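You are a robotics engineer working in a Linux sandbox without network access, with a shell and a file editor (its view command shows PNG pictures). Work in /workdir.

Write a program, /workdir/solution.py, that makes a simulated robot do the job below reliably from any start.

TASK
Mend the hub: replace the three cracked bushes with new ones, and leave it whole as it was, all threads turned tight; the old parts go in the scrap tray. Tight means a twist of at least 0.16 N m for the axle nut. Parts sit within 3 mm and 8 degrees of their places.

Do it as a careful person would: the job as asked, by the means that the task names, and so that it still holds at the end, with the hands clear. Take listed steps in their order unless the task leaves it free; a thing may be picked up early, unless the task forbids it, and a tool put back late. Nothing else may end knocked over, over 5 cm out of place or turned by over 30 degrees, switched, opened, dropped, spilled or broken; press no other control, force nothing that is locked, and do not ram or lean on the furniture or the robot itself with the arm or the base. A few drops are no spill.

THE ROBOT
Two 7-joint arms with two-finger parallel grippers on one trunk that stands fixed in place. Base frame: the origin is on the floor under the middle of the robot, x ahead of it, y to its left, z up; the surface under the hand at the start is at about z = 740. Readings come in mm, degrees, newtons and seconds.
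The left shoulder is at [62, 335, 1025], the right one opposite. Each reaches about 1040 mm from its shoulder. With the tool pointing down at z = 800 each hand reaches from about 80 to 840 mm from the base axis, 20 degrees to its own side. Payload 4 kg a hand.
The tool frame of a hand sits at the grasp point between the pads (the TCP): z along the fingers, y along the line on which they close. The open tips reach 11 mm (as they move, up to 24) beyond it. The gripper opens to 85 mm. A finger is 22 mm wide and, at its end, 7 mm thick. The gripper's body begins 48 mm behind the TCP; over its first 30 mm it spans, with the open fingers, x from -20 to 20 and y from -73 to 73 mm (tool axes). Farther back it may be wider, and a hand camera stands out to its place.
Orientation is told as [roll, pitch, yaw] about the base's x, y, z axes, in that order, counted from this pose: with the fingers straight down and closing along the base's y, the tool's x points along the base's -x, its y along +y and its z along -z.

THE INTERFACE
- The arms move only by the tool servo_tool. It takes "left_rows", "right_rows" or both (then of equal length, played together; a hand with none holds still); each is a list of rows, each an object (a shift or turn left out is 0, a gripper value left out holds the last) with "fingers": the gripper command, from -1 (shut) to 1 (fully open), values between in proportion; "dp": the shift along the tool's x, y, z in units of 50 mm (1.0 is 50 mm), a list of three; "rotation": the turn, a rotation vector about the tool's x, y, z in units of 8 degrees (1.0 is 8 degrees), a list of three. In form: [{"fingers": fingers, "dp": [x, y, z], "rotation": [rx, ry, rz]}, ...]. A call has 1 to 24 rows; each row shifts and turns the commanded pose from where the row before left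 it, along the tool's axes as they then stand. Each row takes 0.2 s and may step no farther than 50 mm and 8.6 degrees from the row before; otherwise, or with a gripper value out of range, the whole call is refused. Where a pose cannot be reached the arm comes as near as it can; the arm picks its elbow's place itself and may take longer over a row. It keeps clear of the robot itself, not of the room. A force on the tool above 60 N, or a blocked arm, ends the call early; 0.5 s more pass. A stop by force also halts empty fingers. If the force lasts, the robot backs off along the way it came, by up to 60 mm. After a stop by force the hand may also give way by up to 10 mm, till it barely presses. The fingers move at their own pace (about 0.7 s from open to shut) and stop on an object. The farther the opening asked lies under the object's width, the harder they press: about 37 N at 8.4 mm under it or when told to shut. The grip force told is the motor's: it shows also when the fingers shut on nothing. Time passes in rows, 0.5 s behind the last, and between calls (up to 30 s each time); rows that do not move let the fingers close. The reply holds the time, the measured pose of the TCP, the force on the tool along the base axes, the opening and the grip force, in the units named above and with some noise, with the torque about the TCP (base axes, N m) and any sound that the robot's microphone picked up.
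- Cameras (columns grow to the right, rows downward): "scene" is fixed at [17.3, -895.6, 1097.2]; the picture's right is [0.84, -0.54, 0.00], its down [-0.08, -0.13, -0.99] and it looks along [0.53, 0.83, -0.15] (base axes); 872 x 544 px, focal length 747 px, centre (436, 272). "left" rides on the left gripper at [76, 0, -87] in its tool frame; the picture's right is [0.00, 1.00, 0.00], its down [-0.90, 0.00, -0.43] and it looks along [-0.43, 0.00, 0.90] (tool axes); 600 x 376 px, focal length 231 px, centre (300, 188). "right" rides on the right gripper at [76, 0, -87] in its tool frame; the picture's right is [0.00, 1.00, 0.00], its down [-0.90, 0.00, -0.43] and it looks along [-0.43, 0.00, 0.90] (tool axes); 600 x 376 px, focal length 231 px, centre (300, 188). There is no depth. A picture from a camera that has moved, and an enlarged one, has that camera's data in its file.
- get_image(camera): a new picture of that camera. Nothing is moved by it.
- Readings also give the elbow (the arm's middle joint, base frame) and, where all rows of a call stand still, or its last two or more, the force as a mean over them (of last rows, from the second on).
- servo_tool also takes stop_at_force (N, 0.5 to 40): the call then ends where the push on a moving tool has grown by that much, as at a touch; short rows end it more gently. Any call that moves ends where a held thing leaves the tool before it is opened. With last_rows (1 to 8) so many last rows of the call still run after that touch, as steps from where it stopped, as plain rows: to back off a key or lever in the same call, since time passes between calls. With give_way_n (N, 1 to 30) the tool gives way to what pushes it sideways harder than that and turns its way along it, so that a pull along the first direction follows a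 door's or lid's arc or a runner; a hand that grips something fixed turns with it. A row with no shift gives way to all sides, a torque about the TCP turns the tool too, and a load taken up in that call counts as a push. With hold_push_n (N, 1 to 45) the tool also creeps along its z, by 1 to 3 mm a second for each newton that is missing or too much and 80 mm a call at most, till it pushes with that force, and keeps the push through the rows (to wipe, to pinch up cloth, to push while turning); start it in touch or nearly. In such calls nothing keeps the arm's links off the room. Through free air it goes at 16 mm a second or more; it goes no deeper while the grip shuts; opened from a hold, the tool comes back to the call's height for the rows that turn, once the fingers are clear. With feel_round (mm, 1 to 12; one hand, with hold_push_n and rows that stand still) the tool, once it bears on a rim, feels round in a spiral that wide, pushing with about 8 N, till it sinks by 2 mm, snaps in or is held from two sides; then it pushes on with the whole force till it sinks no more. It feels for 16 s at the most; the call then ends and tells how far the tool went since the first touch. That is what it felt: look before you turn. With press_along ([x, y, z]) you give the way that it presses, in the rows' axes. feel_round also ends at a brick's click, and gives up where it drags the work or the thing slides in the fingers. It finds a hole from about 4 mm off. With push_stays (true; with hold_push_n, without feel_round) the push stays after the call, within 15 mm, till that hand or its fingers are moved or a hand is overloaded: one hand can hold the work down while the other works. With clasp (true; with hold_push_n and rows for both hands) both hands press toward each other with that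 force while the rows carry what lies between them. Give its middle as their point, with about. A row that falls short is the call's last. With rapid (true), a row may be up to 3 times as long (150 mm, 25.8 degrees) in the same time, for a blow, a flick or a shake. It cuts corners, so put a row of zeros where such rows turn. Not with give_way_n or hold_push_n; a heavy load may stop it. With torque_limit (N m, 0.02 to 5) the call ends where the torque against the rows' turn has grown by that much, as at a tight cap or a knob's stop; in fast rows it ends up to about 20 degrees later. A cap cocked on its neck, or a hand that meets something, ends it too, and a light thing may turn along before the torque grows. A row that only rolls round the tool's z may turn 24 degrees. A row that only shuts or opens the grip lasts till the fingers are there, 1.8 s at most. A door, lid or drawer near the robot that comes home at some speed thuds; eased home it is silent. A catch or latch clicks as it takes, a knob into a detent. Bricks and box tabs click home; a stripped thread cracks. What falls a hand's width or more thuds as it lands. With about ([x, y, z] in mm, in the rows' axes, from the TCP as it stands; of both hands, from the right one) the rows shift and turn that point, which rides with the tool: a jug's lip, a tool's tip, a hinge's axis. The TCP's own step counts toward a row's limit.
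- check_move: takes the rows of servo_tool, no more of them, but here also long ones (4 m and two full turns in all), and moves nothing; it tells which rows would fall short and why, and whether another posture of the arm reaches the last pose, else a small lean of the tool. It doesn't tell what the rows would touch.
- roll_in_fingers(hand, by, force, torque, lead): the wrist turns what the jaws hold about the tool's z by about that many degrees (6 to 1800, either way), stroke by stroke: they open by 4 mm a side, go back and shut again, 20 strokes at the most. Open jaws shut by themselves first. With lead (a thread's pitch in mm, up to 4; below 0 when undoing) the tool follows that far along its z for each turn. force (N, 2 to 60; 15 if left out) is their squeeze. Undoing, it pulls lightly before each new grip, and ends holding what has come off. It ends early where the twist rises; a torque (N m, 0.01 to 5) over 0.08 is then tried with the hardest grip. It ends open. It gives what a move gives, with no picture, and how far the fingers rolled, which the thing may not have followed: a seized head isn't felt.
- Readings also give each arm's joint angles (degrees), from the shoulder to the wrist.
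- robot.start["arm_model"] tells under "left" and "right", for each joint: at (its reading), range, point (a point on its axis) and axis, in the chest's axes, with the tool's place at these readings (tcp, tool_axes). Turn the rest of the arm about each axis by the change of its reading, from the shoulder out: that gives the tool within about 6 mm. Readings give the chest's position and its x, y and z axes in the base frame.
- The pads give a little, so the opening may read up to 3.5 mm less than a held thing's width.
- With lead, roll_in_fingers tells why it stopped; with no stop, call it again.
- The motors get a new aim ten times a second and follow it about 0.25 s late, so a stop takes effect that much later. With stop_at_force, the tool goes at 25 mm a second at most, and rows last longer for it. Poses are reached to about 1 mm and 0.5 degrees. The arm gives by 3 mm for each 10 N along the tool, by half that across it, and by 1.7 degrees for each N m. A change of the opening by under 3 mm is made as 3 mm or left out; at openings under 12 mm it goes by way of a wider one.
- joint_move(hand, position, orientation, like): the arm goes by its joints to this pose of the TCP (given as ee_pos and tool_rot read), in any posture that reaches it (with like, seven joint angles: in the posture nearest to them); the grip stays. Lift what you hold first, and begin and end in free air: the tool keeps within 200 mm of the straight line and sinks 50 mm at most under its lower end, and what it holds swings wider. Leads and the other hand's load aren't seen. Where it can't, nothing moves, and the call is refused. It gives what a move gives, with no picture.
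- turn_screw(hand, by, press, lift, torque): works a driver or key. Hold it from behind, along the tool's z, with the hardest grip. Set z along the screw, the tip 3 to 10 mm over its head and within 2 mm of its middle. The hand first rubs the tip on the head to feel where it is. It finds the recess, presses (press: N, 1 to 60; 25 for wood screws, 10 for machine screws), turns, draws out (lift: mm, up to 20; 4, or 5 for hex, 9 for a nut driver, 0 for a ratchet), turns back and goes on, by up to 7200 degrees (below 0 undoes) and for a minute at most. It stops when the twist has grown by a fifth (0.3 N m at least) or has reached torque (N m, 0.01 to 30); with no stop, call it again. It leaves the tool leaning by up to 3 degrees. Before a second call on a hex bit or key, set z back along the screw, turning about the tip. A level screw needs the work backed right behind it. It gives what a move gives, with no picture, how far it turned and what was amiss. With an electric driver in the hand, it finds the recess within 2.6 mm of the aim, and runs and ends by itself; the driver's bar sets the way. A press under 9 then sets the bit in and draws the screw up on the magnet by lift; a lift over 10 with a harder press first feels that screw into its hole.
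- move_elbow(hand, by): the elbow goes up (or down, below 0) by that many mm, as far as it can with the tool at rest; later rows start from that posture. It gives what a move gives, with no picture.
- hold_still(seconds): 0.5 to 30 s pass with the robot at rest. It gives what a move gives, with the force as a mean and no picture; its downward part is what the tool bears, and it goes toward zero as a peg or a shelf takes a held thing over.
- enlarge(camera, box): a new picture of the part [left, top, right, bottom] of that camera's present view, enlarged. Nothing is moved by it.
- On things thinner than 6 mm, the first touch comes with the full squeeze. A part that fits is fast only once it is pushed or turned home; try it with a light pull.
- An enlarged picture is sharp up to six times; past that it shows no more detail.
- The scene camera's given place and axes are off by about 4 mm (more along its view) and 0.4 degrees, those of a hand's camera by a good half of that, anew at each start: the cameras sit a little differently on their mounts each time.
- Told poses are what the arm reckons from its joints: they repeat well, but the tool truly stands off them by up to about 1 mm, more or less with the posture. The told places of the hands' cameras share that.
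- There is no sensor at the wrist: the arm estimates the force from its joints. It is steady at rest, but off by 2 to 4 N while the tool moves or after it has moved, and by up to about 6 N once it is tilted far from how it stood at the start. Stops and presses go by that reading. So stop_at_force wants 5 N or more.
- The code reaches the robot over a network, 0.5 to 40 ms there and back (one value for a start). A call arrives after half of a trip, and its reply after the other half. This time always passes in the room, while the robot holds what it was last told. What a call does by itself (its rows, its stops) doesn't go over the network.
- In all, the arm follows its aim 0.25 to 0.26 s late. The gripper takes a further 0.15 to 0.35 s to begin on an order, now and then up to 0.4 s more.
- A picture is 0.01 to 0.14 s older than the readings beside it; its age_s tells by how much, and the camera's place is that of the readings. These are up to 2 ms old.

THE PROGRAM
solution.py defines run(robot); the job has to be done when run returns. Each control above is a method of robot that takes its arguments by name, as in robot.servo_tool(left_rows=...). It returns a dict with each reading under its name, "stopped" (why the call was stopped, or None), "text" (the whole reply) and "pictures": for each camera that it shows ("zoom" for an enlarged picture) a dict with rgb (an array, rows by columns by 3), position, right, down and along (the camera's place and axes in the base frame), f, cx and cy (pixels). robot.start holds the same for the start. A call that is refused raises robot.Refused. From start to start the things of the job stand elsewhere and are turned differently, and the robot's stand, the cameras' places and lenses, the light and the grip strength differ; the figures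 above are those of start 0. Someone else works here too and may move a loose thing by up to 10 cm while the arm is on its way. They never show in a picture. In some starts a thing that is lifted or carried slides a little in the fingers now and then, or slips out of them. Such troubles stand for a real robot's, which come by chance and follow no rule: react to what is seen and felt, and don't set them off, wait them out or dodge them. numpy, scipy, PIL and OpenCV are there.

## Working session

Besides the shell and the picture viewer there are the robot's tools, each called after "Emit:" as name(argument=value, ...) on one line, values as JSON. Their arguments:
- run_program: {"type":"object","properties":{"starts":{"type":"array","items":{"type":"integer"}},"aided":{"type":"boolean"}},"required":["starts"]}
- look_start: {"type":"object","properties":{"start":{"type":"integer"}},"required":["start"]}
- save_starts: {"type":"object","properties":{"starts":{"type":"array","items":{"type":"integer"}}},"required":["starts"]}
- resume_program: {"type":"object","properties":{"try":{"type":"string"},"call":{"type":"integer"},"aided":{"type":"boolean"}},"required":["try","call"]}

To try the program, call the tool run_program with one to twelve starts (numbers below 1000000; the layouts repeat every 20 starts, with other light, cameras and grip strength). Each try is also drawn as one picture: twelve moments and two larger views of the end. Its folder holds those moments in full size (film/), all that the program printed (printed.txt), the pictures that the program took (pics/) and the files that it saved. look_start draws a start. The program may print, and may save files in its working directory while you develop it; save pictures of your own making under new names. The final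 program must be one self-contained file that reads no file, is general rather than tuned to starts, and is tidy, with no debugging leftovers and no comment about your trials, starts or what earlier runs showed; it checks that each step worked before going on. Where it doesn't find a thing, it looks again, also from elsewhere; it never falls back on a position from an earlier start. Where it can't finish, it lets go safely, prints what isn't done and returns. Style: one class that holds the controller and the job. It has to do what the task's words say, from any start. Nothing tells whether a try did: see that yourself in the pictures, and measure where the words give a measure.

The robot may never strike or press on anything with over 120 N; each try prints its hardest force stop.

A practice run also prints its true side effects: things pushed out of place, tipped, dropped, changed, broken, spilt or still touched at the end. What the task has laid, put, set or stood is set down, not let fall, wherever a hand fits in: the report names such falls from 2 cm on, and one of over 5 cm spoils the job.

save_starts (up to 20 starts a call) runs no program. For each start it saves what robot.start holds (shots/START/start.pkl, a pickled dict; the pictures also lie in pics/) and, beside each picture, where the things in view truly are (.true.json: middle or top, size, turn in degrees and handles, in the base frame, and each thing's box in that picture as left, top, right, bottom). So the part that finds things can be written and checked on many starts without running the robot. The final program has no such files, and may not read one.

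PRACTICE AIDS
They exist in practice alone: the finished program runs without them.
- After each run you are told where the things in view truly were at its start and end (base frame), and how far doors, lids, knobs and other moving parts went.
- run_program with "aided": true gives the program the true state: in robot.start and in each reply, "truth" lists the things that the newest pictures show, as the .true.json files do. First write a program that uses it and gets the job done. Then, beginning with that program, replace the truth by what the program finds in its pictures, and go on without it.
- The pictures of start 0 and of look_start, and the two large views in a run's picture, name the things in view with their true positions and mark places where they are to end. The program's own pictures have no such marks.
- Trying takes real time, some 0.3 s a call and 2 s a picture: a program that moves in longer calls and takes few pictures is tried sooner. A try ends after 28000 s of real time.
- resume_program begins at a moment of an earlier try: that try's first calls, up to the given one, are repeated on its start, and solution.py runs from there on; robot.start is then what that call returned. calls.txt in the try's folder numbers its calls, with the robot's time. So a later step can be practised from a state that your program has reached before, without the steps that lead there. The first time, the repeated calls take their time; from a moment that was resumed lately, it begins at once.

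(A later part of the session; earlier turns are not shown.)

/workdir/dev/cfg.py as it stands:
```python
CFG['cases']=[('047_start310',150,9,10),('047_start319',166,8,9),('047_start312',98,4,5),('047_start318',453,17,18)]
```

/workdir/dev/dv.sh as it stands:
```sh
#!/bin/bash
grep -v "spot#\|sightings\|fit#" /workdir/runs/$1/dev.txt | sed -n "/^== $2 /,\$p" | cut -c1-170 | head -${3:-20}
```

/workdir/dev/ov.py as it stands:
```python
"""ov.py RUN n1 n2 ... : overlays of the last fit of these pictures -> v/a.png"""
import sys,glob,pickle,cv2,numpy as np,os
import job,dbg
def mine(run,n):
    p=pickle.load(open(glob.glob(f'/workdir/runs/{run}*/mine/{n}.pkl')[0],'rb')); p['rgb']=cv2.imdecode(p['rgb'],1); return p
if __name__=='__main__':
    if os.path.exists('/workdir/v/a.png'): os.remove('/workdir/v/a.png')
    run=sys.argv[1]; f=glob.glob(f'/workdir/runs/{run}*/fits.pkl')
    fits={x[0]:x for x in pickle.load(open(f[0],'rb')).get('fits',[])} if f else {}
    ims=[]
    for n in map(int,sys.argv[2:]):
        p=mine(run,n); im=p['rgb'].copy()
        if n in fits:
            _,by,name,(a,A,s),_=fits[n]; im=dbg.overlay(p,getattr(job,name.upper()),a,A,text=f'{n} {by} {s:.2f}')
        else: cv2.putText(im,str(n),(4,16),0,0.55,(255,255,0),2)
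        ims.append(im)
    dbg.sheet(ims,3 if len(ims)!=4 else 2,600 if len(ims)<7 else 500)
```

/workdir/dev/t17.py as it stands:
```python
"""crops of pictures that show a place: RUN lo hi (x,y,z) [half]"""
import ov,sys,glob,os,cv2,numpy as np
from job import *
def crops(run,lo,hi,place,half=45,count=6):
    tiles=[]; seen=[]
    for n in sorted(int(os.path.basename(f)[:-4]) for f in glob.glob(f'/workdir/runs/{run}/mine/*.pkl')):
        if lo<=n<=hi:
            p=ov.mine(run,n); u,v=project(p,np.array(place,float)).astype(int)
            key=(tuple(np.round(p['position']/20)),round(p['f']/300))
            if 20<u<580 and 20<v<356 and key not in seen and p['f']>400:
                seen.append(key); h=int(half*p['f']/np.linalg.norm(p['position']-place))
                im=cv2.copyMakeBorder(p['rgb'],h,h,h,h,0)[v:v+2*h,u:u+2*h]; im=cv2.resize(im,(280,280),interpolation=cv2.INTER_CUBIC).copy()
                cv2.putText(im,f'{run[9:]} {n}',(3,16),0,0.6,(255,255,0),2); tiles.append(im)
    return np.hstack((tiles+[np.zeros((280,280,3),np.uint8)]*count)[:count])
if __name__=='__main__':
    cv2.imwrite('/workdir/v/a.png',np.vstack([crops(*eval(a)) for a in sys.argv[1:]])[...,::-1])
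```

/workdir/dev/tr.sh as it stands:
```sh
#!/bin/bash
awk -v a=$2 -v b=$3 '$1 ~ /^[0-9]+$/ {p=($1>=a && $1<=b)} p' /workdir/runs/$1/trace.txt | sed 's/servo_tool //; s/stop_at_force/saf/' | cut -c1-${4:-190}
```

Emit:
resume_program(try="047_start318", call=453, aided=true)

```text
start 318: the program ran to its end; ended at 994 s after 231 calls; force stops 0; side effects: none; picture: runs/051_start318/film.png
truly, at the start (base frame, mm): damper bush middle [607.0, 91.0, 765.0], turned -14.0 degrees; damper bush middle [490.0, 164.0, 754.0], turned 179.0 degrees; damper bush middle [580.0, 165.0, 754.0], turned 179.0 degrees; sprocket carrier middle [503.0, -145.0, 844.0], turned -90.0 degrees; axle collar middle [503.0, -145.0, 876.0], turned -90.0 degrees; thick washer middle [503.0, -145.0, 886.0], turned -90.0 degrees; axle nut middle [503.0, -145.0, 894.0], turned -90.0 degrees; scrap top [383.0, 50.0, 756.0], turned -90.0 degrees; rear hub middle [503.0, -145.0, 828.0], turned -90.0 degrees; rear hub board middle [478.0, -145.0, 750.0], turned -90.0 degrees; scrap tray middle [383.0, 50.0, 767.0], turned -90.0 degrees
truly, at the end (base frame, mm): damper bush middle [533.0, -116.0, 825.0], turned 46.0 degrees; damper bush middle [533.0, -175.0, 825.0], turned -66.0 degrees; damper bush middle [475.0, -116.0, 825.0], turned 173.0 degrees; sprocket carrier middle [504.0, -145.0, 844.0], turned -90.0 degrees; axle collar middle [504.0, -146.0, 876.0], turned -79.0 degrees; thick washer middle [504.0, -145.0, 886.0], turned -104.0 degrees; axle nut middle [504.0, -145.0, 894.0], turned -135.0 degrees; cracked bush middle [383.0, 49.0, 769.0], turned -120.0 degrees; cracked bush middle [384.0, 13.0, 769.0], turned -45.0 degrees; cracked bush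 middle [384.0, 85.0, 769.0], turned 142.0 degrees; scrap top [384.0, 50.0, 756.0], turned -90.0 degrees; rear hub middle [504.0, -145.0, 828.0], turned -90.0 degrees; rear hub board middle [478.0, -145.0, 750.0], turned -90.0 degrees; scrap tray middle [384.0, 50.0, 767.0], turned -90.0 degrees; rear hub leaflet middle [778.0, -62.0, 873.0], turned -97.0 degrees
Trying to tighten the nut: the fingers missed the nut # 499
Trying to tighten the nut: the nut doesn't get to its place # 658
end call 684 t 993.7 real 394 # 684
```

```bash
cd /workdir/dev; ./dv.sh 051_start318 17 70; ./dv.sh 050_start312 4 20; ./tr.sh 051_start318 492 501 200
```

```text
== 17 tighten the nut call 453 t 633.6 real 0
      measure#457 hover_over nut [429.5, -283.0, 757.8] NONE | err [-29.5, -51.0, -5.2] ttilt 105
      measure#492 hover_over nut [459.3, -232.7, 761.7] tilt 102 even 0.93 | err [0.3, -0.7, -1.3] ttilt 105
Trying to tighten the nut: the fingers missed the nut
      measure#501 hover_over nut [458.3, -235.1, 763.4] tilt 105 even 0.79 | err [0.3, -0.1, 0.4] ttilt 105
      hold [-0.4, -0.0, 20.4] pitch -161.0 -> [-0.7, 0.5, 21.5] pitch -159.9
    touch#513 in set_down dz 4.3 F [0.2, -0.1, 2.1]
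      measure#518 hover_over nut [427.4, -287.3, 762.8] tilt 104 even 0.72 | err [0.4, -1.3, -0.2] ttilt 105
      hold [-2.1, -0.0, 20.5] pitch -104.2 -> [-3.6, 0.3, 22.2] pitch -102.0
    touch#530 in set_down dz 4.8 F [0.3, 0.7, 3.0]
      measure#537 hover_over nut [430.5, -283.4, 764.0] NONE | err [17.5, -5.4, 6.0] ttilt 180
      measure#558 hover_over nut [413.9, -278.1, 757.8] tilt 180 even 0.70 | err [0.9, -0.1, -0.2] ttilt 180
      hold [-0.5, -0.0, 24.0] pitch 149.9 -> [-3.1, 0.7, 30.6] pitch 143.0
      measure#577 hover_over nut [430.2, -283.4, 764.0] NONE | err [6.2, 1.6, 1.0] ttilt 105
      measure#625 hover_over nut [425.0, -284.2, 765.4] tilt 105 even 0.68 | err [1.0, 0.8, 2.4] ttilt 105
      hold [3.0, 0.0, 20.3] pitch 104.7 -> [2.9, 1.0, 22.4] pitch 103.9
    touch#637 in set_down dz 6.9 F [2.6, 0.8, 3.3]
      measure#643 hover_over nut [427.5, -291.1, 757.6] tilt 1 even 0.90 | err [0.5, -1.1, -0.4] ttilt 0
      hold [0.2, 0.0, 21.4] pitch 0.0 -> [-0.5, 0.4, 21.9] pitch 0.0
    touch#655 in insert dz 3.6 F [1.0, -0.3, 2.7]
Trying to tighten the nut: the nut doesn't get to its place
      measure#660 hover_over nut [504.3, -146.4, 903.6] tilt 0 even 0.82 | err [1.3, -1.4, -0.4] ttilt 0
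      measure#684 hover_over nut [504.4, -146.4, 893.8] tilt 0 even 0.73 | err [0.4, -1.4, -0.2] ttilt 0
end call 684 t 993.7 real 394
== 4 lay the washer aside call 98 t 193.4 real 0
      measure#100 hover_over washer [503.4, -44.7, 886.0] NONE | err [8.4, 38.3, 37.0] ttilt 0
      measure#114 hover_over washer [495.4, -83.0, 849.2] tilt 0 even 0.88 | err [0.4, 0.0, 0.2] ttilt 0
      hold [-4.5, -0.0, 20.8] pitch 0.0 -> [-4.2, -0.6, 21.1] pitch -1.0
    touch#128 in set_down dz 5.8 F [-1.2, -1.5, 1.7]
      measure#132 hover_over washer [409.0, -202.5, 754.0] tilt 0 even 0.90 | err [0.0, 0.5, 0.0] ttilt 0
end call 132 t 227.8 real 40
493 2 [] t 674.1 p [461.2, -246.9, 880.2] r [0.0, 19.9, -97.3] F [2.2, 1.4, 1.3] w 30.7 J [-49, 55, -80, 112, 47, 53, 35]  
      travel goal [461.1, -246.6, 879.8, -97.3, 20.0] err [0.1, -0.3, 0.4] [-0.1, 0.0, 0.0]
494 3 [] t 675.2 p [463.3, -245.1, 882.1] r [-0.1, 19.9, -83.7] F [0.4, 0.9, -0.3] w 30.7 J [-47, 59, -82, 106, 46, 62, 48]  
      settle goal [462.2, -245.2, 882.3, -83.5, 20.0] err [1.1, 0.1, -0.2] [-0.1, 0.1, -0.2]
495 14 [('saf', 10)] t 678.5 p [462.1, -245.6, 813.8] r [-0.1, 19.9, -83.6] F [-0.4, 0.7, 3.0] w 30.7 J [-45, 64, -75, 110, 54, 54, 46]  
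      travel goal [462.2, -245.2, 813.8, -83.5, 20.0] err [-0.1, -0.4, -0.0] [-0.1, 0.1, -0.1]
496 6 [('saf', 8)] t 680.2 p [462.0, -246.2, 784.6] r [-0.2, 19.9, -83.6] F [1.0, -0.8, 2.0] w 30.7 J [-44, 66, -72, 111, 57, 51, 45]  
      reach_for goal [462.2, -245.2, 784.8, -83.5, 20.0] err [-0.2, -1.0, -0.2] [-0.1, 0.2, -0.0]
497 3 [('saf', 6)] t 681.4 p [461.7, -246.0, 778.3] r [-0.1, 19.9, -83.6] F [0.5, 0.6, 1.6] w 30.7 J [-43, 67, -71, 111, 58, 50, 45]  
      reach_for goal [462.2, -245.2, 778.8, -83.5, 20.0] err [-0.5, -0.8, -0.5] [-0.1, 0.1, -0.1]
498 1 [] t 682.7 p [461.9, -246.2, 778.5] r [-0.1, 19.9, -83.6] F [-0.2, 0.8, 0.6] w 11.5 J [-43, 67, -71, 111, 58, 50, 45]  
499 1 [] t 683.8 p [461.9, -246.2, 778.5] r [-0.1, 19.9, -83.6] F [-0.1, 0.6, 0.8] w 30.7 J [-43, 67, -71, 111, 58, 50, 45]  
500 2 [] t 684.9 p [462.1, -245.5, 814.6] r [-0.1, 19.8, -83.7] F [2.0, 0.1, -0.7] w 30.7 J [-45, 64, -76, 110, 54, 54, 46]  
      settle goal [462.2, -245.2, 813.8, -83.5, 20.0] err [-0.1, -0.3, 0.8] [-0.2, 0.1, -0.2]
```

```bash
cd /workdir/dev; echo "CFG.update(chance=0.25, carrier=0.15)" > cfg.py; cat job.py tail.py inject.py > ../solution.py; python3 -m py_compile ../solution.py
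```

```text
(no output)
```

Emit:
run_program(starts=[320,321,322,323,324,325,326,327,328,329,331,333], aided=true)

```text
start 320: the program ran to its end; ended at 772 s after 492 calls; force stops 0; side effects: none; picture: runs/052_start320/film.png
truly, at the start (base frame, mm): damper bush middle [487.0, 70.0, 765.0], turned -179.0 degrees; damper bush middle [460.0, -26.0, 765.0], turned -30.0 degrees; damper bush middle [559.0, -257.0, 765.0], turned -97.0 degrees; sprocket carrier middle [453.0, -195.0, 844.0], turned -90.0 degrees; axle collar middle [453.0, -195.0, 876.0], turned -90.0 degrees; thick washer middle [453.0, -195.0, 886.0], turned -90.0 degrees; axle nut middle [453.0, -195.0, 894.0], turned -90.0 degrees; scrap top [378.0, -7.0, 756.0], turned -89.0 degrees; scrap tray middle [378.0, -7.0, 767.0], turned -89.0 degrees; rear hub middle [453.0, -195.0, 828.0], turned -90.0 degrees
truly, at the end (base frame, mm): damper bush middle [424.0, -166.0, 825.0], turned -140.0 degrees; damper bush middle [482.0, -223.0, 825.0], turned 69.0 degrees; damper bush middle [482.0, -166.0, 825.0], turned 173.0 degrees; sprocket carrier middle [453.0, -195.0, 844.0], turned -90.0 degrees; axle collar middle [453.0, -194.0, 876.0], turned -89.0 degrees; thick washer middle [453.0, -195.0, 886.0], turned -131.0 degrees; axle nut middle [453.0, -195.0, 894.0], turned 117.0 degrees; cracked bush middle [378.0, -7.0, 769.0], turned -125.0 degrees; cracked bush middle [377.0, 32.0, 769.0], turned -45.0 degrees; cracked bush middle [379.0, -42.0, 769.0], turned -120.0 degrees; scrap top [378.0, -7.0, 756.0], turned -89.0 degrees; rear hub middle [453.0, -195.0, 828.0], turned -90.0 degrees; rear hub board middle [428.0, -195.0, 750.0], turned -90.0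 degrees; scrap tray middle [378.0, -7.0, 767.0], turned -89.0 degrees; rear hub leaflet middle [750.0, -211.0, 873.0], turned -81.0 degrees
Trying to lay the washer aside: the washer left the fingers (injected) # 68
Trying to lay the washer aside: something is in the way of the washer # 81
Trying to lay the collar aside: the collar left the fingers (injected) # 101
Trying to scrap cracked bush 3: the cracked bush left the fingers (injected) # 200
Trying to fit new bush 2: the new bush left the fingers (injected) # 263
Trying to fit new bush 3: the new bush left the fingers (injected) # 338
The hub is mended. # 492
end call 492 t 771.9 real 771 # 492

start 321: the program ran to its end; ended at 802 s after 520 calls; force stops 0; side effects: rh worn was dropped, not set down; picture: runs/052_start321/film.png
truly, at the start (base frame, mm): damper bush middle [473.0, 73.0, 765.0], turned 53.0 degrees; damper bush middle [445.0, 131.0, 765.0], turned 138.0 degrees; damper bush middle [342.0, -101.0, 765.0], turned 66.0 degrees; sprocket carrier middle [453.0, -145.0, 844.0], turned -90.0 degrees; axle collar middle [453.0, -145.0, 876.0], turned -90.0 degrees; thick washer middle [453.0, -145.0, 886.0], turned -90.0 degrees; axle nut middle [453.0, -145.0, 894.0], turned -90.0 degrees; scrap top [333.0, 50.0, 756.0], turned -90.0 degrees; rear hub middle [453.0, -145.0, 828.0], turned -90.0 degrees; rear hub board middle [428.0, -145.0, 750.0], turned -90.0 degrees; scrap tray middle [333.0, 50.0, 767.0], turned -90.0 degrees
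truly, at the end (base frame, mm): damper bush middle [424.0, -117.0, 825.0], turned -7.0 degrees; damper bush middle [482.0, -175.0, 825.0], turned 153.0 degrees; damper bush middle [482.0, -117.0, 825.0], turned -9.0 degrees; sprocket carrier middle [453.0, -146.0, 844.0], turned -90.0 degrees; axle collar middle [453.0, -145.0, 876.0], turned -104.0 degrees; thick washer middle [453.0, -146.0, 886.0], turned -90.0 degrees; axle nut middle [453.0, -146.0, 894.0], turned 51.0 degrees; cracked bush middle [365.0, 4.0, 770.0], turned -99.0 degrees; cracked bush middle [334.0, 87.0, 769.0], turned -45.0 degrees; cracked bush middle [333.0, 14.0, 769.0], turned -121.0 degrees; scrap top [333.0, 50.0, 756.0], turned -90.0 degrees; rear hub middle [453.0, -146.0, 828.0], turned -90.0 degrees; rear hub board middle [428.0, -145.0, 750.0], turned -90.0 degrees; scrap tray middle [333.0, 50.0, 767.0], turned -90.0 degrees; rear hub leaflet middle [710.0, -108.0, 873.0], turned -91.0 degrees
Trying to scrap cracked bush 1: the cracked bush left the fingers (injected) # 132
Trying to scrap cracked bush 3: the cracked bush left the fingers (injected) # 186
Trying to scrap cracked bush 3: the cracked bush is not to be found # 250
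The hub is mended. # 520
end call 520 t 801.5 real 838 # 520

start 322: the program ran to its end; ended at 317 s after 193 calls; force stops 0; side effects: none; picture: runs/052_start322/film.png
truly, at the start (base frame, mm): damper bush middle [514.0, 161.0, 753.0], turned 132.0 degrees; damper bush middle [571.0, 78.0, 765.0], turned -46.0 degrees; damper bush middle [556.0, -24.0, 765.0], turned -36.0 degrees; sprocket carrier middle [503.0, -145.0, 844.0], turned -90.0 degrees; axle collar middle [503.0, -145.0, 876.0], turned -90.0 degrees; thick washer middle [503.0, -145.0, 886.0], turned -90.0 degrees; axle nut middle [503.0, -145.0, 894.0], turned -90.0 degrees; cracked bush middle [532.0, -116.0, 825.0], turned -90.0 degrees; cracked bush middle [474.0, -116.0, 825.0], turned -90.0 degrees; scrap top [408.0, 5.0, 756.0], turned -7.0 degrees; scrap tray middle [408.0, 5.0, 767.0], turned -7.0 degrees; rear hub middle [503.0, -145.0, 828.0], turned -90.0 degrees; rear hub board middle [478.0, -145.0, 750.0], turned -90.0 degrees
truly, at the end (base frame, mm): damper bush middle [514.0, 161.0, 753.0], turned 132.0 degrees; damper bush middle [571.0, 77.0, 765.0], turned -46.0 degrees; damper bush middle [556.0, -25.0, 765.0], turned -36.0 degrees; damper bush middle [474.0, -175.0, 825.0], turned -90.0 degrees; sprocket carrier middle [546.0, -341.0, 776.0], turned -90.0 degrees; axle collar middle [358.0, -97.0, 760.0], turned -91.0 degrees; thick washer middle [433.0, -380.0, 754.0], turned -120.0 degrees; axle nut middle [430.0, -277.0, 758.0], turned 138.0 degrees; cracked bush middle [429.0, -321.0, 765.0], turned -79.0 degrees; cracked bush middle [371.0, 9.0, 769.0], turned -120.0 degrees; cracked bush middle [444.0, 0.0, 769.0], turned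 -30.0 degrees; scrap top [408.0, 5.0, 756.0], turned -7.0 degrees; rear hub middle [503.0, -146.0, 828.0], turned -90.0 degrees; rear hub board middle [478.0, -145.0, 750.0], turned -90.0 degrees; scrap tray middle [408.0, 5.0, 767.0], turned -7.0 degrees; rear hub leaflet middle [803.0, -186.0, 873.0], turned -101.0 degrees
Trying to scrap cracked bush 3: the cracked bush left the fingers (injected) # 173
Trying to scrap cracked bush 3: there is no free spot for the cracked bush # 183
Trying to scrap cracked bush 3: there is no free spot for the cracked bush # 183
Trying to scrap cracked bush 3: there is no free spot for the cracked bush # 183
Trying to scrap cracked bush 3: there is no free spot for the cracked bush # 183
Trying to scrap cracked bush 3: there is no free spot for the cracked bush # 183
Not done: scrap cracked bush 3; fit new bush 1; fit new bush 2; fit new bush 3; put the carrier back; put the collar back; put the washer back; tighten the nut; see cracked bush 1 in the tray; see cracked bush 2 in the tray; see cracked bush 3 in the tray # 193
end call 193 t 317.3 real 278 # 193

start 323: the program ran to its end; ended at 777 s after 404 calls; force stops 0; side effects: none; picture: runs/052_start323/film.png
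truly, at the start (base frame, mm): damper bush middle [557.0, -104.0, 765.0], turned -9.0 degrees; damper bush middle [456.0, 159.0, 765.0], turned 33.0 degrees; damper bush middle [443.0, 26.0, 765.0], turned -56.0 degrees; sprocket carrier middle [453.0, -95.0, 844.0], turned -90.0 degrees; axle collar middle [453.0, -95.0, 876.0], turned -90.0 degrees; thick washer middle [453.0, -95.0, 886.0], turned -90.0 degrees; axle nut middle [453.0, -95.0, 894.0], turned -90.0 degrees; cracked bush middle [482.0, -66.0, 825.0], turned -90.0 degrees; cracked bush middle [424.0, -66.0, 825.0], turned -90.0 degrees; scrap top [333.0, 100.0, 756.0], turned -90.0 degrees; scrap tray middle [333.0, 100.0, 767.0], turned -90.0 degrees; rear hub middle [453.0, -95.0, 828.0], turned -90.0 degrees; rear hub board middle [428.0, -95.0, 750.0], turned -90.0 degrees; blue work shirt middle [544.0, 405.0, 788.0], its own corners (two of the hem, then the upper outer ends) [[550.0, 500.0, 748.0], [561.0, 392.0, 746.0], [428.0, 505.0, 756.0], [614.0, 464.0, 745.0]], the middle of its top edge [493.0, 301.0, 748.0], 12% lying open; rear hub leaflet middle [741.0, -38.0, 873.0], turned -100.0 degrees; orange washing basket middle [520.0, 401.0, 782.0], turned -99.0 degrees
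truly, at the end (base frame, mm): damper bush middle [482.0, -124.0, 825.0], turned -53.0 degrees; damper bush middle [424.0, -66.0, 825.0], turned -37.0 degrees; damper bush middle [483.0, -66.0, 825.0], turned -55.0 degrees; sprocket carrier middle [454.0, -95.0, 844.0], turned -90.0 degrees; axle collar middle [454.0, -95.0, 876.0], turned -94.0 degrees; thick washer middle [454.0, -95.0, 886.0], turned 94.0 degrees; axle nut middle [453.0, -95.0, 894.0], turned 132.0 degrees; cracked bush middle [332.0, 100.0, 769.0], turned -135.0 degrees; cracked bush middle [331.0, 139.0, 769.0], turned -45.0 degrees; cracked bush middle [333.0, 63.0, 769.0], turned -119.0 degrees; scrap top [333.0, 100.0, 756.0], turned -90.0 degrees; rear hub middle [453.0, -95.0, 828.0], turned -90.0 degrees; rear hub board middle [428.0, -95.0, 750.0], turned -90.0 degrees; scrap tray middle [333.0, 100.0, 767.0], turned -90.0 degrees; rear hub leaflet middle [741.0, -38.0, 873.0], turned -100.0 degrees; blue work shirt middle [544.0, 405.0, 788.0], its own corners (two of the hem, then the upper outer ends) [[550.0, 500.0, 748.0], [561.0, 392.0, 746.0], [428.0, 505.0, 756.0], [614.0, 464.0, 745.0]], the middle of its top edge [493.0, 301.0, 748.0], 12% lying open
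Trying to lay the washer aside: the washer left the fingers (injected) # 68
The hub is mended. # 404
end call 404 t 776.9 real 779 # 404

start 324: the program ran to its end; ended at 494 s after 312 calls; force stops 0; side effects: none; picture: runs/052_start324/film.png
truly, at the start (base frame, mm): damper bush middle [653.0, 112.0, 765.0], turned 45.0 degrees; damper bush middle [663.0, 58.0, 765.0], turned 45.0 degrees; damper bush middle [673.0, -124.0, 765.0], turned -119.0 degrees; sprocket carrier middle [553.0, -95.0, 844.0], turned -90.0 degrees; axle collar middle [553.0, -95.0, 876.0], turned -90.0 degrees; thick washer middle [553.0, -95.0, 886.0], turned -90.0 degrees; axle nut middle [553.0, -95.0, 894.0], turned -90.0 degrees; cracked bush middle [582.0, -66.0, 825.0], turned -90.0 degrees; cracked bush middle [524.0, -66.0, 825.0], turned -90.0 degrees; scrap top [433.0, 100.0, 756.0], turned -90.0 degrees; rear hub middle [553.0, -95.0, 828.0], turned -90.0 degrees; rear hub board middle [528.0, -95.0, 750.0], turned -90.0 degrees; scrap tray middle [433.0, 100.0, 767.0], turned -90.0 degrees
truly, at the end (base frame, mm): damper bush middle [653.0, 111.0, 765.0], turned 45.0 degrees; damper bush middle [703.0, 47.0, 755.0], turned 13.0 degrees; damper bush middle [673.0, -125.0, 765.0], turned -119.0 degrees; damper bush middle [524.0, -125.0, 825.0], turned -90.0 degrees; sprocket carrier middle [592.0, -292.0, 776.0], turned -90.0 degrees; axle collar middle [389.0, -150.0, 760.0], turned 85.0 degrees; thick washer middle [431.0, -261.0, 754.0], turned -105.0 degrees; axle nut middle [417.0, -205.0, 758.0], turned 141.0 degrees; cracked bush middle [433.0, 99.0, 769.0], turned -135.0 degrees; cracked bush middle [433.0, 136.0, 769.0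], turned -45.0 degrees; cracked bush middle [432.0, 64.0, 769.0], turned -120.0 degrees; scrap top [433.0, 100.0, 756.0], turned -90.0 degrees; rear hub middle [553.0, -96.0, 828.0], turned -90.0 degrees; rear hub board middle [528.0, -95.0, 750.0], turned -90.0 degrees; scrap tray middle [433.0, 100.0, 767.0], turned -90.0 degrees; rear hub leaflet middle [833.0, -120.0, 873.0], turned -83.0 degrees
Trying to lay the collar aside: the collar left the fingers (injected) # 88
Trying to fit new bush 1: the new bush left the fingers (injected) # 239
Trying to fit new bush 1: there is no room to grasp the new bush # 283
Trying to fit new bush 1: there is no room to grasp the new bush # 290
Trying to fit new bush 1: there is no room to grasp the new bush # 296
Trying to fit new bush 1: there is no room to grasp the new bush # 303
Trying to fit new bush 1: there is no room to grasp the new bush # 309
Not done: fit new bush 1; fit new bush 2; fit new bush 3; put the carrier back; put the collar back; put the washer back; tighten the nut; see cracked bush 1 in the tray; see cracked bush 2 in the tray; see cracked bush 3 in the tray # 312
end call 312 t 493.8 real 462 # 312

start 325: the program ran to its end; ended at 792 s after 463 calls; force stops 0; side effects: rh worn was dropped, not set down; picture: runs/052_start325/film.png
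truly, at the start (base frame, mm): damper bush middle [503.0, 188.0, 765.0], turned 94.0 degrees; damper bush middle [497.0, 267.0, 754.0], turned 5.0 degrees; damper bush middle [584.0, 263.0, 754.0], turned 1.0 degrees; sprocket carrier middle [503.0, -45.0, 844.0], turned -90.0 degrees; axle collar middle [503.0, -45.0, 876.0], turned -90.0 degrees; thick washer middle [503.0, -45.0, 886.0], turned -90.0 degrees; axle nut middle [503.0, -45.0, 894.0], turned -90.0 degrees; scrap top [383.0, 150.0, 756.0], turned -90.0 degrees; scrap tray middle [383.0, 150.0, 767.0], turned -90.0 degrees; rear hub middle [503.0, -45.0, 828.0], turned -90.0 degrees; rear hub board middle [478.0, -45.0, 750.0], turned -90.0 degrees
truly, at the end (base frame, mm): damper bush middle [532.0, -16.0, 825.0], turned 155.0 degrees; damper bush middle [533.0, -74.0, 825.0], turned -33.0 degrees; damper bush middle [475.0, -17.0, 825.0], turned 25.0 degrees; sprocket carrier middle [504.0, -45.0, 844.0], turned -89.0 degrees; axle collar middle [504.0, -45.0, 876.0], turned -106.0 degrees; thick washer middle [504.0, -45.0, 886.0], turned -90.0 degrees; axle nut middle [503.0, -45.0, 894.0], turned 44.0 degrees; cracked bush middle [384.0, 185.0, 769.0], turned 178.0 degrees; cracked bush middle [384.0, 115.0, 769.0], turned -45.0 degrees; cracked bush middle [399.0, 155.0, 769.0], turned -116.0 degrees; scrap top [383.0, 150.0, 756.0], turned -90.0 degrees; rear hub middle [503.0, -45.0, 828.0], turned -90.0 degrees; rear hub board middle [478.0, -45.0, 750.0], turned -90.0 degrees; scrap tray middle [383.0, 150.0, 767.0], turned -90.0 degrees; rear hub leaflet middle [770.0, 42.0, 873.0], turned -95.0 degrees
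Trying to lay the nut aside: the nut left the fingers (injected) # 49
Trying to scrap cracked bush 2: the cracked bush left the fingers (injected) # 168
Trying to scrap cracked bush 3: the cracked bush left the fingers (injected) # 197
Trying to tighten the nut: the nut left the fingers (injected) # 408
Trying to tighten the nut: the nut left the fingers # 415
The hub is mended. # 463
end call 463 t 792.1 real 744 # 463

start 326: the program ran to its end; ended at 1041 s after 687 calls; force stops 0; side effects: none; picture: runs/052_start326/film.png
truly, at the start (base frame, mm): damper bush middle [574.0, 20.0, 765.0], turned 16.0 degrees; damper bush middle [343.0, 23.0, 765.0], turned -99.0 degrees; damper bush middle [491.0, 189.0, 765.0], turned 125.0 degrees; sprocket carrier middle [453.0, 5.0, 844.0], turned -90.0 degrees; axle collar middle [453.0, 5.0, 876.0], turned -90.0 degrees; thick washer middle [453.0, 5.0, 886.0], turned -90.0 degrees; axle nut middle [453.0, 5.0, 894.0], turned -90.0 degrees; cracked bush middle [482.0, 34.0, 825.0], turned -90.0 degrees; cracked bush middle [424.0, 34.0, 825.0], turned -90.0 degrees; scrap top [333.0, 200.0, 756.0], turned -90.0 degrees; rear hub middle [453.0, 5.0, 828.0], turned -90.0 degrees; rear hub board middle [428.0, 5.0, 750.0], turned -90.0 degrees; scrap tray middle [333.0, 200.0, 767.0], turned -90.0 degrees; rear hub leaflet middle [751.0, 56.0, 873.0], turned -83.0 degrees
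truly, at the end (base frame, mm): damper bush middle [574.0, 20.0, 765.0], turned 16.0 degrees; damper bush middle [343.0, 23.0, 765.0], turned -99.0 degrees; damper bush middle [491.0, 189.0, 765.0], turned 125.0 degrees; damper bush middle [424.0, -24.0, 825.0], turned -90.0 degrees; sprocket carrier middle [497.0, -198.0, 776.0], turned 66.0 degrees; axle collar middle [377.0, 127.0, 763.0], turned 180.0 degrees; thick washer middle [369.0, -125.0, 754.0], turned -90.0 degrees; axle nut middle [330.0, -79.0, 758.0], turned 111.0 degrees; cracked bush middle [482.0, -24.0, 825.0], turned -90.0 degrees; cracked bush middle [482.0, 33.0, 825.0], turned -90.0 degrees; cracked bush middle [424.0, 33.0, 825.0], turned -90.0 degrees; scrap top [333.0, 200.0, 756.0], turned -90.0 degrees; rear hub middle [453.0, 5.0, 828.0], turned -90.0 degrees; rear hub board middle [428.0, 5.0, 750.0], turned -90.0 degrees; scrap tray middle [333.0, 200.0, 767.0], turned -90.0 degrees; blue work shirt middle [518.0, 543.0, 788.0], its own corners (two of the hem, then the upper outer ends) [[511.0, 637.0, 748.0], [537.0, 532.0, 746.0], [389.0, 625.0, 756.0], [579.0, 611.0, 745.0]], the middle of its top edge [483.0, 432.0, 748.0], 12% lying open
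Trying to lay the collar aside: the collar left the fingers (injected) # 91
Trying to lay the collar aside: the collar is not to be found # 177
Trying to lay the collar aside: the collar is not to be found # 257
Trying to take the carrier off: the carrier left the fingers (injected) # 351
Trying to take the carrier off: the carrier is not to be found # 415
Trying to take the carrier off: the carrier is not to be found # 484
Trying to take the carrier off: the carrier is not to be found # 551
Trying to take the carrier off: the carrier is not to be found # 619
Trying to take the carrier off: the carrier is not to be found # 686
Not done: take the carrier off; inspect the bushes; scrap cracked bush 1; scrap cracked bush 2; scrap cracked bush 3; fit new bush 1; fit new bush 2; fit new bush 3; put the carrier back; put the collar back; put the washer back; tighten the nut; see cracked bush 1 in the tray; see cracked bush 2 in the tray; see cracked bush 3 in the tray # 687
end call 687 t 1041.5 real 1389 # 687

start 327: the program ran to its end; ended at 654 s after 393 calls; force stops 0; side effects: none; picture: runs/052_start327/film.png
truly, at the start (base frame, mm): damper bush middle [579.0, -164.0, 765.0], turned -158.0 degrees; damper bush middle [539.0, -70.0, 765.0], turned -46.0 degrees; damper bush middle [461.0, 113.0, 754.0], turned 178.0 degrees; sprocket carrier middle [453.0, -195.0, 844.0], turned -90.0 degrees; axle collar middle [453.0, -195.0, 876.0], turned -90.0 degrees; thick washer middle [453.0, -195.0, 886.0], turned -90.0 degrees; axle nut middle [453.0, -195.0, 894.0], turned -90.0 degrees; scrap top [333.0, 0.0, 756.0], turned -90.0 degrees; scrap tray middle [333.0, 0.0, 767.0], turned -90.0 degrees; rear hub middle [453.0, -195.0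, 828.0], turned -90.0 degrees
truly, at the end (base frame, mm): damper bush middle [482.0, -166.0, 825.0], turned 97.0 degrees; damper bush middle [424.0, -167.0, 825.0], turned 13.0 degrees; damper bush middle [482.0, -225.0, 825.0], turned -99.0 degrees; sprocket carrier middle [453.0, -196.0, 844.0], turned -90.0 degrees; axle collar middle [453.0, -196.0, 876.0], turned 90.0 degrees; thick washer middle [453.0, -196.0, 886.0], turned -90.0 degrees; axle nut middle [453.0, -196.0, 894.0], turned 121.0 degrees; cracked bush middle [333.0, -1.0, 769.0], turned -135.0 degrees; cracked bush middle [334.0, -36.0, 769.0], turned -45.0 degrees; cracked bush middle [333.0, 37.0, 769.0], turned -120.0 degrees; scrap top [333.0, 0.0, 756.0], turned -90.0 degrees; rear hub middle [453.0, -196.0, 828.0], turned -90.0 degrees; rear hub board middle [428.0, -196.0, 750.0], turned -90.0 degrees; scrap tray middle [333.0, 0.0, 767.0], turned -90.0 degrees; rear hub leaflet middle [742.0, -137.0, 873.0], turned -96.0 degrees
The hub is mended. # 393
end call 393 t 654.4 real 579 # 393

start 328: the program ran to its end; ended at 636 s after 389 calls; force stops 0; side effects: none; picture: runs/052_start328/film.png
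truly, at the start (base frame, mm): damper bush middle [504.0, 256.0, 753.0], turned 178.0 degrees; damper bush middle [621.0, 0.0, 765.0], turned 147.0 degrees; damper bush middle [565.0, 89.0, 765.0], turned 120.0 degrees; sprocket carrier middle [503.0, -45.0, 844.0], turned -90.0 degrees; axle collar middle [503.0, -45.0, 876.0], turned -90.0 degrees; thick washer middle [503.0, -45.0, 886.0], turned -90.0 degrees; axle nut middle [503.0, -45.0, 894.0], turned -90.0 degrees; cracked bush middle [532.0, -16.0, 825.0], turned -90.0 degrees; cracked bush middle [474.0, -16.0, 825.0], turned -90.0 degrees; scrap top [404.0, 127.0, 756.0], turned -86.0 degrees; rear hub middle [503.0, -45.0, 828.0], turned -90.0 degrees; rear hub board middle [478.0, -45.0, 750.0], turned -90.0 degrees; scrap tray middle [404.0, 127.0, 767.0], turned -86.0 degrees; rear hub leaflet middle [793.0, -64.0, 873.0], turned -79.0 degrees
truly, at the end (base frame, mm): damper bush middle [532.0, -16.0, 825.0], turned -92.0 degrees; damper bush middle [474.0, -16.0, 825.0], turned 133.0 degrees; damper bush middle [532.0, -74.0, 825.0], turned 121.0 degrees; sprocket carrier middle [503.0, -45.0, 844.0], turned -90.0 degrees; axle collar middle [503.0, -45.0, 876.0], turned -105.0 degrees; thick washer middle [503.0, -45.0, 886.0], turned -90.0 degrees; axle nut middle [503.0, -45.0, 894.0], turned 118.0 degrees; cracked bush middle [404.0, 127.0, 769.0], turned -90.0 degrees; cracked bush middle [401.0, 167.0, 770.0], turned -81.0 degrees; cracked bush middle [407.0, 91.0, 769.0], turned -120.0 degrees; scrap top [404.0, 127.0, 756.0], turned -86.0 degrees; rear hub middle [503.0, -45.0, 828.0], turned -90.0 degrees; rear hub board middle [478.0, -45.0, 750.0], turned -90.0 degrees; scrap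 tray middle [404.0, 127.0, 767.0], turned -86.0 degrees; rear hub leaflet middle [793.0, -64.0, 873.0], turned -79.0 degrees
Trying to take the carrier off: the carrier left the fingers (injected) # 109
Trying to scrap cracked bush 1: the cracked bush left the fingers (injected) # 140
Trying to tighten the nut: the nut left the fingers (injected) # 353
The hub is mended. # 389
end call 389 t 635.9 real 584 # 389

start 329: the program ran to its end; ended at 803 s after 492 calls; force stops 0; side effects: none; picture: runs/052_start329/film.png
truly, at the start (base frame, mm): damper bush middle [572.0, 91.0, 765.0], turned 47.0 degrees; damper bush middle [602.0, 197.0, 765.0], turned -168.0 degrees; damper bush middle [611.0, -116.0, 765.0], turned 119.0 degrees; sprocket carrier middle [503.0, -45.0, 844.0], turned -90.0 degrees; axle collar middle [503.0, -45.0, 876.0], turned -90.0 degrees; thick washer middle [503.0, -45.0, 886.0], turned -90.0 degrees; axle nut middle [503.0, -45.0, 894.0], turned -90.0 degrees; scrap top [417.0, 125.0, 756.0], turned 127.0 degrees; scrap tray middle [417.0, 125.0, 767.0], turned 127.0 degrees; rear hub middle [503.0, -45.0, 828.0], turned -90.0 degrees; rear hub board middle [478.0, -45.0, 750.0], turned -90.0 degrees
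truly, at the end (base frame, mm): damper bush middle [533.0, -74.0, 825.0], turned 63.0 degrees; damper bush middle [475.0, -16.0, 825.0], turned 148.0 degrees; damper bush middle [533.0, -16.0, 825.0], turned 44.0 degrees; sprocket carrier middle [504.0, -45.0, 844.0], turned -90.0 degrees; axle collar middle [504.0, -45.0, 876.0], turned -105.0 degrees; thick washer middle [504.0, -45.0, 886.0], turned -84.0 degrees; axle nut middle [504.0, -45.0, 894.0], turned 134.0 degrees; cracked bush middle [418.0, 123.0, 769.0], turned -84.0 degrees; cracked bush middle [395.0, 153.0, 769.0], turned 174.0 degrees; cracked bush middle [439.0, 96.0, 769.0], turned -90.0 degrees; scrap top [418.0, 125.0, 756.0], turned 127.0 degrees; rear hub middle [504.0, -45.0, 828.0], turned -90.0 degrees; rear hub board middle [479.0, -45.0, 750.0], turned -90.0 degrees; scrap tray middle [418.0, 125.0, 767.0], turned 127.0 degrees; rear hub leaflet middle [773.0, -21.0, 873.0], turned -90.0 degrees; blue work shirt middle [573.0, 498.0, 788.0], its own corners (two of the hem, then the upper outer ends) [[522.0, 578.0, 748.0], [595.0, 498.0, 746.0], [420.0, 508.0, 756.0], [594.0, 587.0, 745.0]], the middle of its top edge [595.0, 384.0, 748.0], 12% lying open
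Trying to take the carrier off: the carrier left the fingers (injected) # 108
Trying to scrap cracked bush 1: the cracked bush left the fingers (injected) # 160
Trying to put the collar back: the collar left the fingers (injected) # 346
Trying to put the washer back: the washer left the fingers (injected) # 400
Trying to tighten the nut: the nut left the fingers (injected) # 444
The hub is mended. # 492
end call 492 t 803.5 real 773 # 492

start 331: the program ran to its end; ended at 784 s after 496 calls; force stops 0; side effects: none; picture: runs/052_start331/film.png
truly, at the start (base frame, mm): damper bush middle [630.0, 34.0, 765.0], turned 178.0 degrees; damper bush middle [502.0, 87.0, 765.0], turned -26.0 degrees; damper bush middle [390.0, -132.0, 765.0], turned -5.0 degrees; sprocket carrier middle [503.0, -145.0, 844.0], turned -90.0 degrees; axle collar middle [503.0, -145.0, 876.0], turned -90.0 degrees; thick washer middle [503.0, -145.0, 886.0], turned -90.0 degrees; axle nut middle [503.0, -145.0, 894.0], turned -90.0 degrees; cracked bush middle [532.0, -116.0, 825.0], turned -90.0 degrees; cracked bush middle [474.0, -116.0, 825.0], turned -90.0 degrees; scrap top [383.0, 50.0, 756.0], turned -90.0 degrees; scrap tray middle [383.0, 50.0, 767.0], turned -90.0 degrees; rear hub middle [503.0, -145.0, 828.0], turned -90.0 degrees
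truly, at the end (base frame, mm): damper bush middle [474.0, -117.0, 825.0], turned 166.0 degrees; damper bush middle [532.0, -175.0, 825.0], turned -62.0 degrees; damper bush middle [533.0, -117.0, 825.0], turned -137.0 degrees; sprocket carrier middle [503.0, -145.0, 844.0], turned -90.0 degrees; axle collar middle [503.0, -145.0, 876.0], turned -118.0 degrees; thick washer middle [503.0, -145.0, 886.0], turned -122.0 degrees; axle nut middle [503.0, -146.0, 894.0], turned 108.0 degrees; cracked bush middle [383.0, 49.0, 769.0], turned -120.0 degrees; cracked bush middle [383.0, 87.0, 769.0], turned 150.0 degrees; cracked bush middle [384.0, 14.0, 769.0], turned -135.0 degrees; scrap top [383.0, 50.0, 756.0], turned -90.0 degrees; rear hub middle [503.0, -146.0, 828.0], turned -90.0 degrees; rear hub board middle [478.0, -146.0, 750.0], turned -90.0 degrees; scrap tray middle [383.0, 50.0, 767.0], turned -90.0 degrees; rear hub leaflet middle [765.0, -119.0, 873.0], turned -88.0 degrees
Trying to scrap cracked bush 1: the cracked bush left the fingers (injected) # 132
Trying to fit new bush 1: the new bush left the fingers (injected) # 222
Trying to fit new bush 2: the new bush left the fingers (injected) # 261
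Trying to fit new bush 3: the new bush left the fingers (injected) # 274
Trying to put the carrier back: the carrier left the fingers (injected) # 324
Trying to put the collar back: the collar left the fingers (injected) # 354
Trying to tighten the nut: the nut left the fingers (injected) # 439
The hub is mended. # 496
end call 496 t 783.9 real 713 # 496

start 333: the program ran to its end; ended at 888 s after 489 calls; force stops 0; side effects: none; picture: runs/052_start333/film.png
truly, at the start (base frame, mm): damper bush middle [423.0, 131.0, 765.0], turned -112.0 degrees; damper bush middle [497.0, 216.0, 754.0], turned 1.0 degrees; damper bush middle [460.0, 18.0, 765.0], turned -43.0 degrees; sprocket carrier middle [453.0, -95.0, 844.0], turned -90.0 degrees; axle collar middle [453.0, -95.0, 876.0], turned -90.0 degrees; thick washer middle [453.0, -95.0, 886.0], turned -90.0 degrees; axle nut middle [453.0, -95.0, 894.0], turned -90.0 degrees; scrap top [333.0, 100.0, 756.0], turned -90.0 degrees; scrap tray middle [333.0, 100.0, 767.0], turned -90.0 degrees; rear hub middle [453.0, -95.0, 828.0], turned -90.0 degrees; rear hub board middle [428.0, -95.0, 750.0], turned -90.0 degrees
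truly, at the end (base frame, mm): damper bush middle [425.0, -66.0, 825.0], turned -166.0 degrees; damper bush middle [483.0, -124.0, 825.0], turned -52.0 degrees; damper bush middle [482.0, -66.0, 825.0], turned -58.0 degrees; sprocket carrier middle [453.0, -95.0, 844.0], turned -90.0 degrees; axle collar middle [453.0, -95.0, 876.0], turned 155.0 degrees; thick washer middle [453.0, -95.0, 886.0], turned 15.0 degrees; axle nut middle [454.0, -95.0, 894.0], turned 132.0 degrees; cracked bush middle [320.0, 87.0, 769.0], turned -157.0 degrees; cracked bush middle [335.0, 141.0, 769.0], turned -28.0 degrees; cracked bush middle [338.0, 66.0, 769.0], turned -121.0 degrees; scrap top [335.0, 101.0, 756.0], turned -89.0 degrees; rear hub middle [454.0, -95.0, 828.0], turned -90.0 degrees; rear hub board middle [428.0, -95.0, 750.0], turned -90.0 degrees; scrap tray middle [335.0, 101.0, 767.0], turned -89.0 degrees; rear hub leaflet middle [722.0, -85.0, 873.0], turned -91.0 degrees
Trying to scrap cracked bush 2: the cracked bush left the fingers (injected) # 152
Trying to scrap cracked bush 3: the cracked bush left the fingers (injected) # 185
Trying to fit new bush 2: the new bush left the fingers (injected) # 274
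Trying to fit new bush 3: the new bush left the fingers (injected) # 330
Trying to put the collar back: the collar left the fingers (injected) # 401
The hub is mended. # 489
end call 489 t 888.5 real 809 # 489
```

```bash
cd /workdir/dev; ./dv.sh 052_start324 11 20; ./dv.sh 052_start326 5 50; ./dv.sh 052_start321 10 30;  ./dv.sh 052_start322 10 12
```

```text
== 11 fit new bush 1 call 217 t 324.5 real 300
      measure#220 hover_over new bush [581.8, -68.2, 825.0] NONE | err [-91.2, 56.8, 60.0] ttilt 0
  EMPTY False
      measure#224 hover_over new bush [523.8, -68.1, 825.0] NONE | err [91.8, -132.1, 56.0] ttilt 0
  EMPTY False
      measure#228 hover_over new bush [581.7, -126.1, 825.0] NONE | err [-91.3, -1.1, 60.0] ttilt 0
  EMPTY False
      measure#231 hover_over new bush [663.1, 55.9, 765.0] tilt 0 even 0.85 | err [0.1, -1.1, 0.0] ttilt 0
  DROP new bush [581.5, -64.6, 937.0] width 0.0
Trying to fit new bush 1: the new bush left the fingers (injected)
      measure#242 hover_over new bush [581.8, -68.2, 825.0] NONE | err [-91.2, 56.8, 60.0] ttilt 0
      measure#245 hover_over new bush [663.1, 55.9, 765.0] NONE | err [-39.9, 8.9, 10.0] ttilt 87
      measure#264 hover_over new bush [702.9, 46.3, 754.0] NONE | err [-0.1, -0.7, -1.0] ttilt 87
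      measure#283 hover_over new bush [704.5, 46.5, 754.0] tilt 93 even 0.58 | err [1.5, -0.5, -1.0] ttilt 87
Trying to fit new bush 1: there is no room to grasp the new bush
      measure#286 hover_over new bush [581.8, -68.2, 825.0] NONE | err [57.8, 56.8, 0.0] ttilt 0
      measure#290 hover_over new bush [703.9, 45.8, 754.0] tilt 93 even 0.63 | err [0.9, -1.2, -1.0] ttilt 87
Trying to fit new bush 1: there is no room to grasp the new bush
      measure#293 hover_over new bush [581.8, -68.2, 825.0] NONE | err [57.8, 56.8, 0.0] ttilt 0
      measure#296 hover_over new bush [704.6, 45.5, 754.0] tilt 93 even 0.60 | err [1.6, -1.5, -1.0] ttilt 87
== 5 lay the collar aside call 77 t 167.7 real 169
      measure#81 hover_over collar [454.3, 3.8, 875.2] tilt 0 even 0.59 | err [1.3, -0.2, -0.8] ttilt 0
  DROP collar [414.0, 15.1, 932.7] width 0.0
Trying to lay the collar aside: the collar left the fingers (injected)
      measure#94 hover_over collar [454.3, 3.8, 875.2] NONE | err [77.3, -123.2, 112.2] ttilt 90
      measure#113 hover_over collar [378.4, 124.5, 763.4] NONE | err [1.4, -2.5, 0.4] ttilt 90
      measure#143 hover_over collar [378.0, 125.3, 763.0] NONE | err [1.0, -1.7, 0.0] ttilt 90
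      measure#160 hover_over collar [378.0, 124.6, 763.0] NONE | err [1.0, -2.4, 0.0] ttilt 90
      measure#177 hover_over collar [377.2, 125.2, 764.8] NONE | err [0.2, -1.8, 1.8] ttilt 90
Trying to lay the collar aside: the collar is not to be found
      measure#195 hover_over collar [378.2, 124.7, 763.0] NONE | err [1.2, -2.3, 0.0] ttilt 90
      measure#223 hover_over collar [377.9, 125.3, 763.0] NONE | err [0.9, -1.7, 0.0] ttilt 90
      measure#240 hover_over collar [377.8, 124.4, 763.0] NONE | err [0.8, -2.6, 0.0] ttilt 90
      measure#257 hover_over collar [377.3, 125.2, 763.0] NONE | err [0.3, -1.8, 0.0] ttilt 90
Trying to lay the collar aside: the collar is not to be found
      measure#275 hover_over collar [378.1, 124.7, 763.0] NONE | err [1.1, -2.3, 0.0] ttilt 90
      measure#307 hover_over collar [377.7, 125.1, 763.0] NONE | err [0.7, -1.9, 0.0] ttilt 90
      measure#322 hover_over collar [377.7, 124.1, 763.0] NONE | err [0.7, -2.9, 0.0] ttilt 90
      measure#339 hover_over collar [377.3, 125.5, 764.5] tilt 92 even 0.75 | err [0.3, -1.5, 1.5] ttilt 90
== 6 take the carrier off call 339 t 420.9 real 543
      measure#341 hover_over carrier [453.6, 3.4, 844.6] tilt 0 even 0.73 | err [0.6, -0.6, 0.6] ttilt 0
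      measure#343 hover_over carrier [453.6, 3.7, 844.3] tilt 0 even 0.73 | err [0.6, -0.3, 0.3] ttilt 0
  DROP carrier [468.5, -71.0, 972.0] width 0.0
Trying to take the carrier off: the carrier left the fingers (injected)
      measure#353 hover_over carrier [453.6, 3.7, 844.3] NONE | err [-43.4, 201.7, 68.3] ttilt 180
Trying to take the carrier off: the carrier is not to be found
Trying to take the carrier off: the carrier is not to be found
Trying to take the carrier off: the carrier is not to be found
Trying to take the carrier off: the carrier is not to be found
Trying to take the carrier off: the carrier is not to be found
== 7 withdraw call 686 t 1018.2 real 1388
Not done: take the carrier off; inspect the bushes; scrap cracked bush 1; scrap cracked bush 2; scrap cracked bush 3; fit new bush 1; fit new bush 2; fit new bush 3; put 
end call 687 t 1041.5 real 1389
== 10 scrap cracked bush 3 call 175 t 269.1 real 242
      measure#178 hover_over cracked bush [480.3, -176.3, 824.4] tilt 0 even 0.74 | err [-1.7, -1.3, -0.6] ttilt 0
  DROP cracked bush [328.1, 46.7, 864.4] width 0.0
Trying to scrap cracked bush 3: the cracked bush left the fingers (injected)
      measure#189 hover_over cracked bush [480.3, -176.3, 824.4] NONE | err [56.3, -1.3, -0.6] ttilt 0
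      measure#250 hover_over cracked bush [366.1, 3.9, 755.5] NONE | err [1.1, -0.1, -14.5] ttilt 90
Trying to scrap cracked bush 3: the cracked bush is not to be found
      measure#263 hover_over cracked bush [364.3, 6.4, 764.8] tilt 63 even 0.60 | err [-0.7, 2.4, -5.2] ttilt 90
== 11 fit new bush 1 call 264 t 364.2 real 414
      measure#267 hover_over new bush [480.9, -118.3, 825.0] NONE | err [138.9, -17.3, 60.0] ttilt 0
  EMPTY False
      measure#271 hover_over new bush [422.9, -118.2, 825.0] NONE | err [80.9, -17.2, 60.0] ttilt 0
  EMPTY False
      measure#275 hover_over new bush [480.9, -176.3, 825.0] NONE | err [138.9, -75.3, 60.0] ttilt 0
  EMPTY False
      measure#279 hover_over new bush [340.8, -103.0, 765.0] tilt 0 even 0.94 | err [-1.2, -2.0, 0.0] ttilt 0
      hold [-0.2, 0.0, 26.2] pitch -0.1 -> [0.2, -0.5, 26.7] pitch -0.1
    touch#291 in insert dz 3.2 F [-1.4, -0.3, 1.9]
      measure#297 hover_over new bush [480.2, -118.2, 824.1] tilt 0 even 0.81 | err [-1.8, -2.2, -0.9] ttilt 0
== 12 fit new bush 2 call 297 t 419.0 real 449
      measure#300 hover_over new bush [472.0, 70.5, 765.0] tilt 0 even 0.90 | err [-1.0, -2.5, 0.0] ttilt 0
      hold [-0.5, 0.0, 26.4] pitch 0.2 -> [-0.3, 1.0, 28.1] pitch 0.3
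    touch#312 in insert dz 15.3 F [-1.3, -0.6, 2.9]
      measure#319 hover_over new bush [423.7, -119.2, 824.2] tilt 0 even 0.87 | err [-0.3, -2.2, -0.8] ttilt 0
== 13 fit new bush 3 call 319 t 456.4 real 477
      measure#324 hover_over new bush [444.7, 128.9, 763.9] tilt 1 even 0.86 | err [-0.3, -2.1, -1.1] ttilt 0
      hold [0.2, 0.0, 26.6] pitch -0.5 -> [0.1, 0.8, 26.8] pitch -0.3
    touch#336 in insert dz 15.6 F [-1.3, 0.0, 1.3]
      measure#341 hover_over new bush [480.5, -176.1, 824.0] tilt 0 even 0.82 | err [-1.5, -1.1, -1.0] ttilt 0
== 14 put the carrier back call 341 t 491.9 real 504
== 10 scrap cracked bush 3 call 161 t 266.0 real 245
      measure#165 hover_over cracked bush [530.9, -174.4, 824.6] tilt 0 even 0.73 | err [-1.1, 0.6, -0.4] ttilt 0
  DROP cracked bush [485.3, -107.6, 940.5] width 0.0
Trying to scrap cracked bush 3: the cracked bush left the fingers (injected)
      measure#176 hover_over cracked bush [530.8, -174.6, 836.1] tilt 82 even 0.78 | err [-1.2, 0.4, -0.9] ttilt 82
Trying to scrap cracked bush 3: there is no free spot for the cracked bush
Trying to scrap cracked bush 3: there is no free spot for the cracked bush
Trying to scrap cracked bush 3: there is no free spot for the cracked bush
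Trying to scrap cracked bush 3: there is no free spot for the cracked bush
Trying to scrap cracked bush 3: there is no free spot for the cracked bush
== 11 let go call 183 t 298.0 real 265
      hold [-3.1, 0.0, 21.8] pitch 52.3 -> [-2.9, 0.8, 23.4] pitch 49.2
```

```bash
cd /workdir/dev; python3 t17.py "'052_start326',94,340,(377,127,763),40" "'052_start324',245,310,(703,47,755),50" "'052_start321',189,265,(365,4,770),50"; grep "fit#113\|fit#143\|fit#160\|fit#339" ../runs/052_start326/dev.txt; ls ../v
```

```text
    fit#113 measure collar [371.7, 127.8, 763.4] d [-6.6, 3.3, 0.0] yaw 8.8 tilt 89.9 score 0.21 | true-err [-5.3, 0.8, 0.4] tyaw 180.0 ttilt 90
    fit#143 measure collar [370.3, 136.6, 763.0] d [-7.8, 11.3, 0.0] yaw -257.9 tilt 90.0 score 0.23 | true-err [-6.7, 9.6, 0.0] tyaw 180.0 ttilt 90
    fit#160 measure collar [371.7, 120.5, 763.0] d [-6.2, -4.1, 0.0] yaw -263.6 tilt 90.0 score 0.24 | true-err [-5.3, -6.5, 0.0] tyaw 180.0 ttilt 90
    fit#339 measure collar [377.3, 125.5, 764.5] d [-0.0, 0.2, 0.0] yaw -180.1 tilt 91.6 score 0.81 | true-err [0.3, -1.5, 1.5] tyaw 180.0 ttilt 90
a.png
c113.png
hands.png
r1.png
r2.png
s0.png
scenes.png
```

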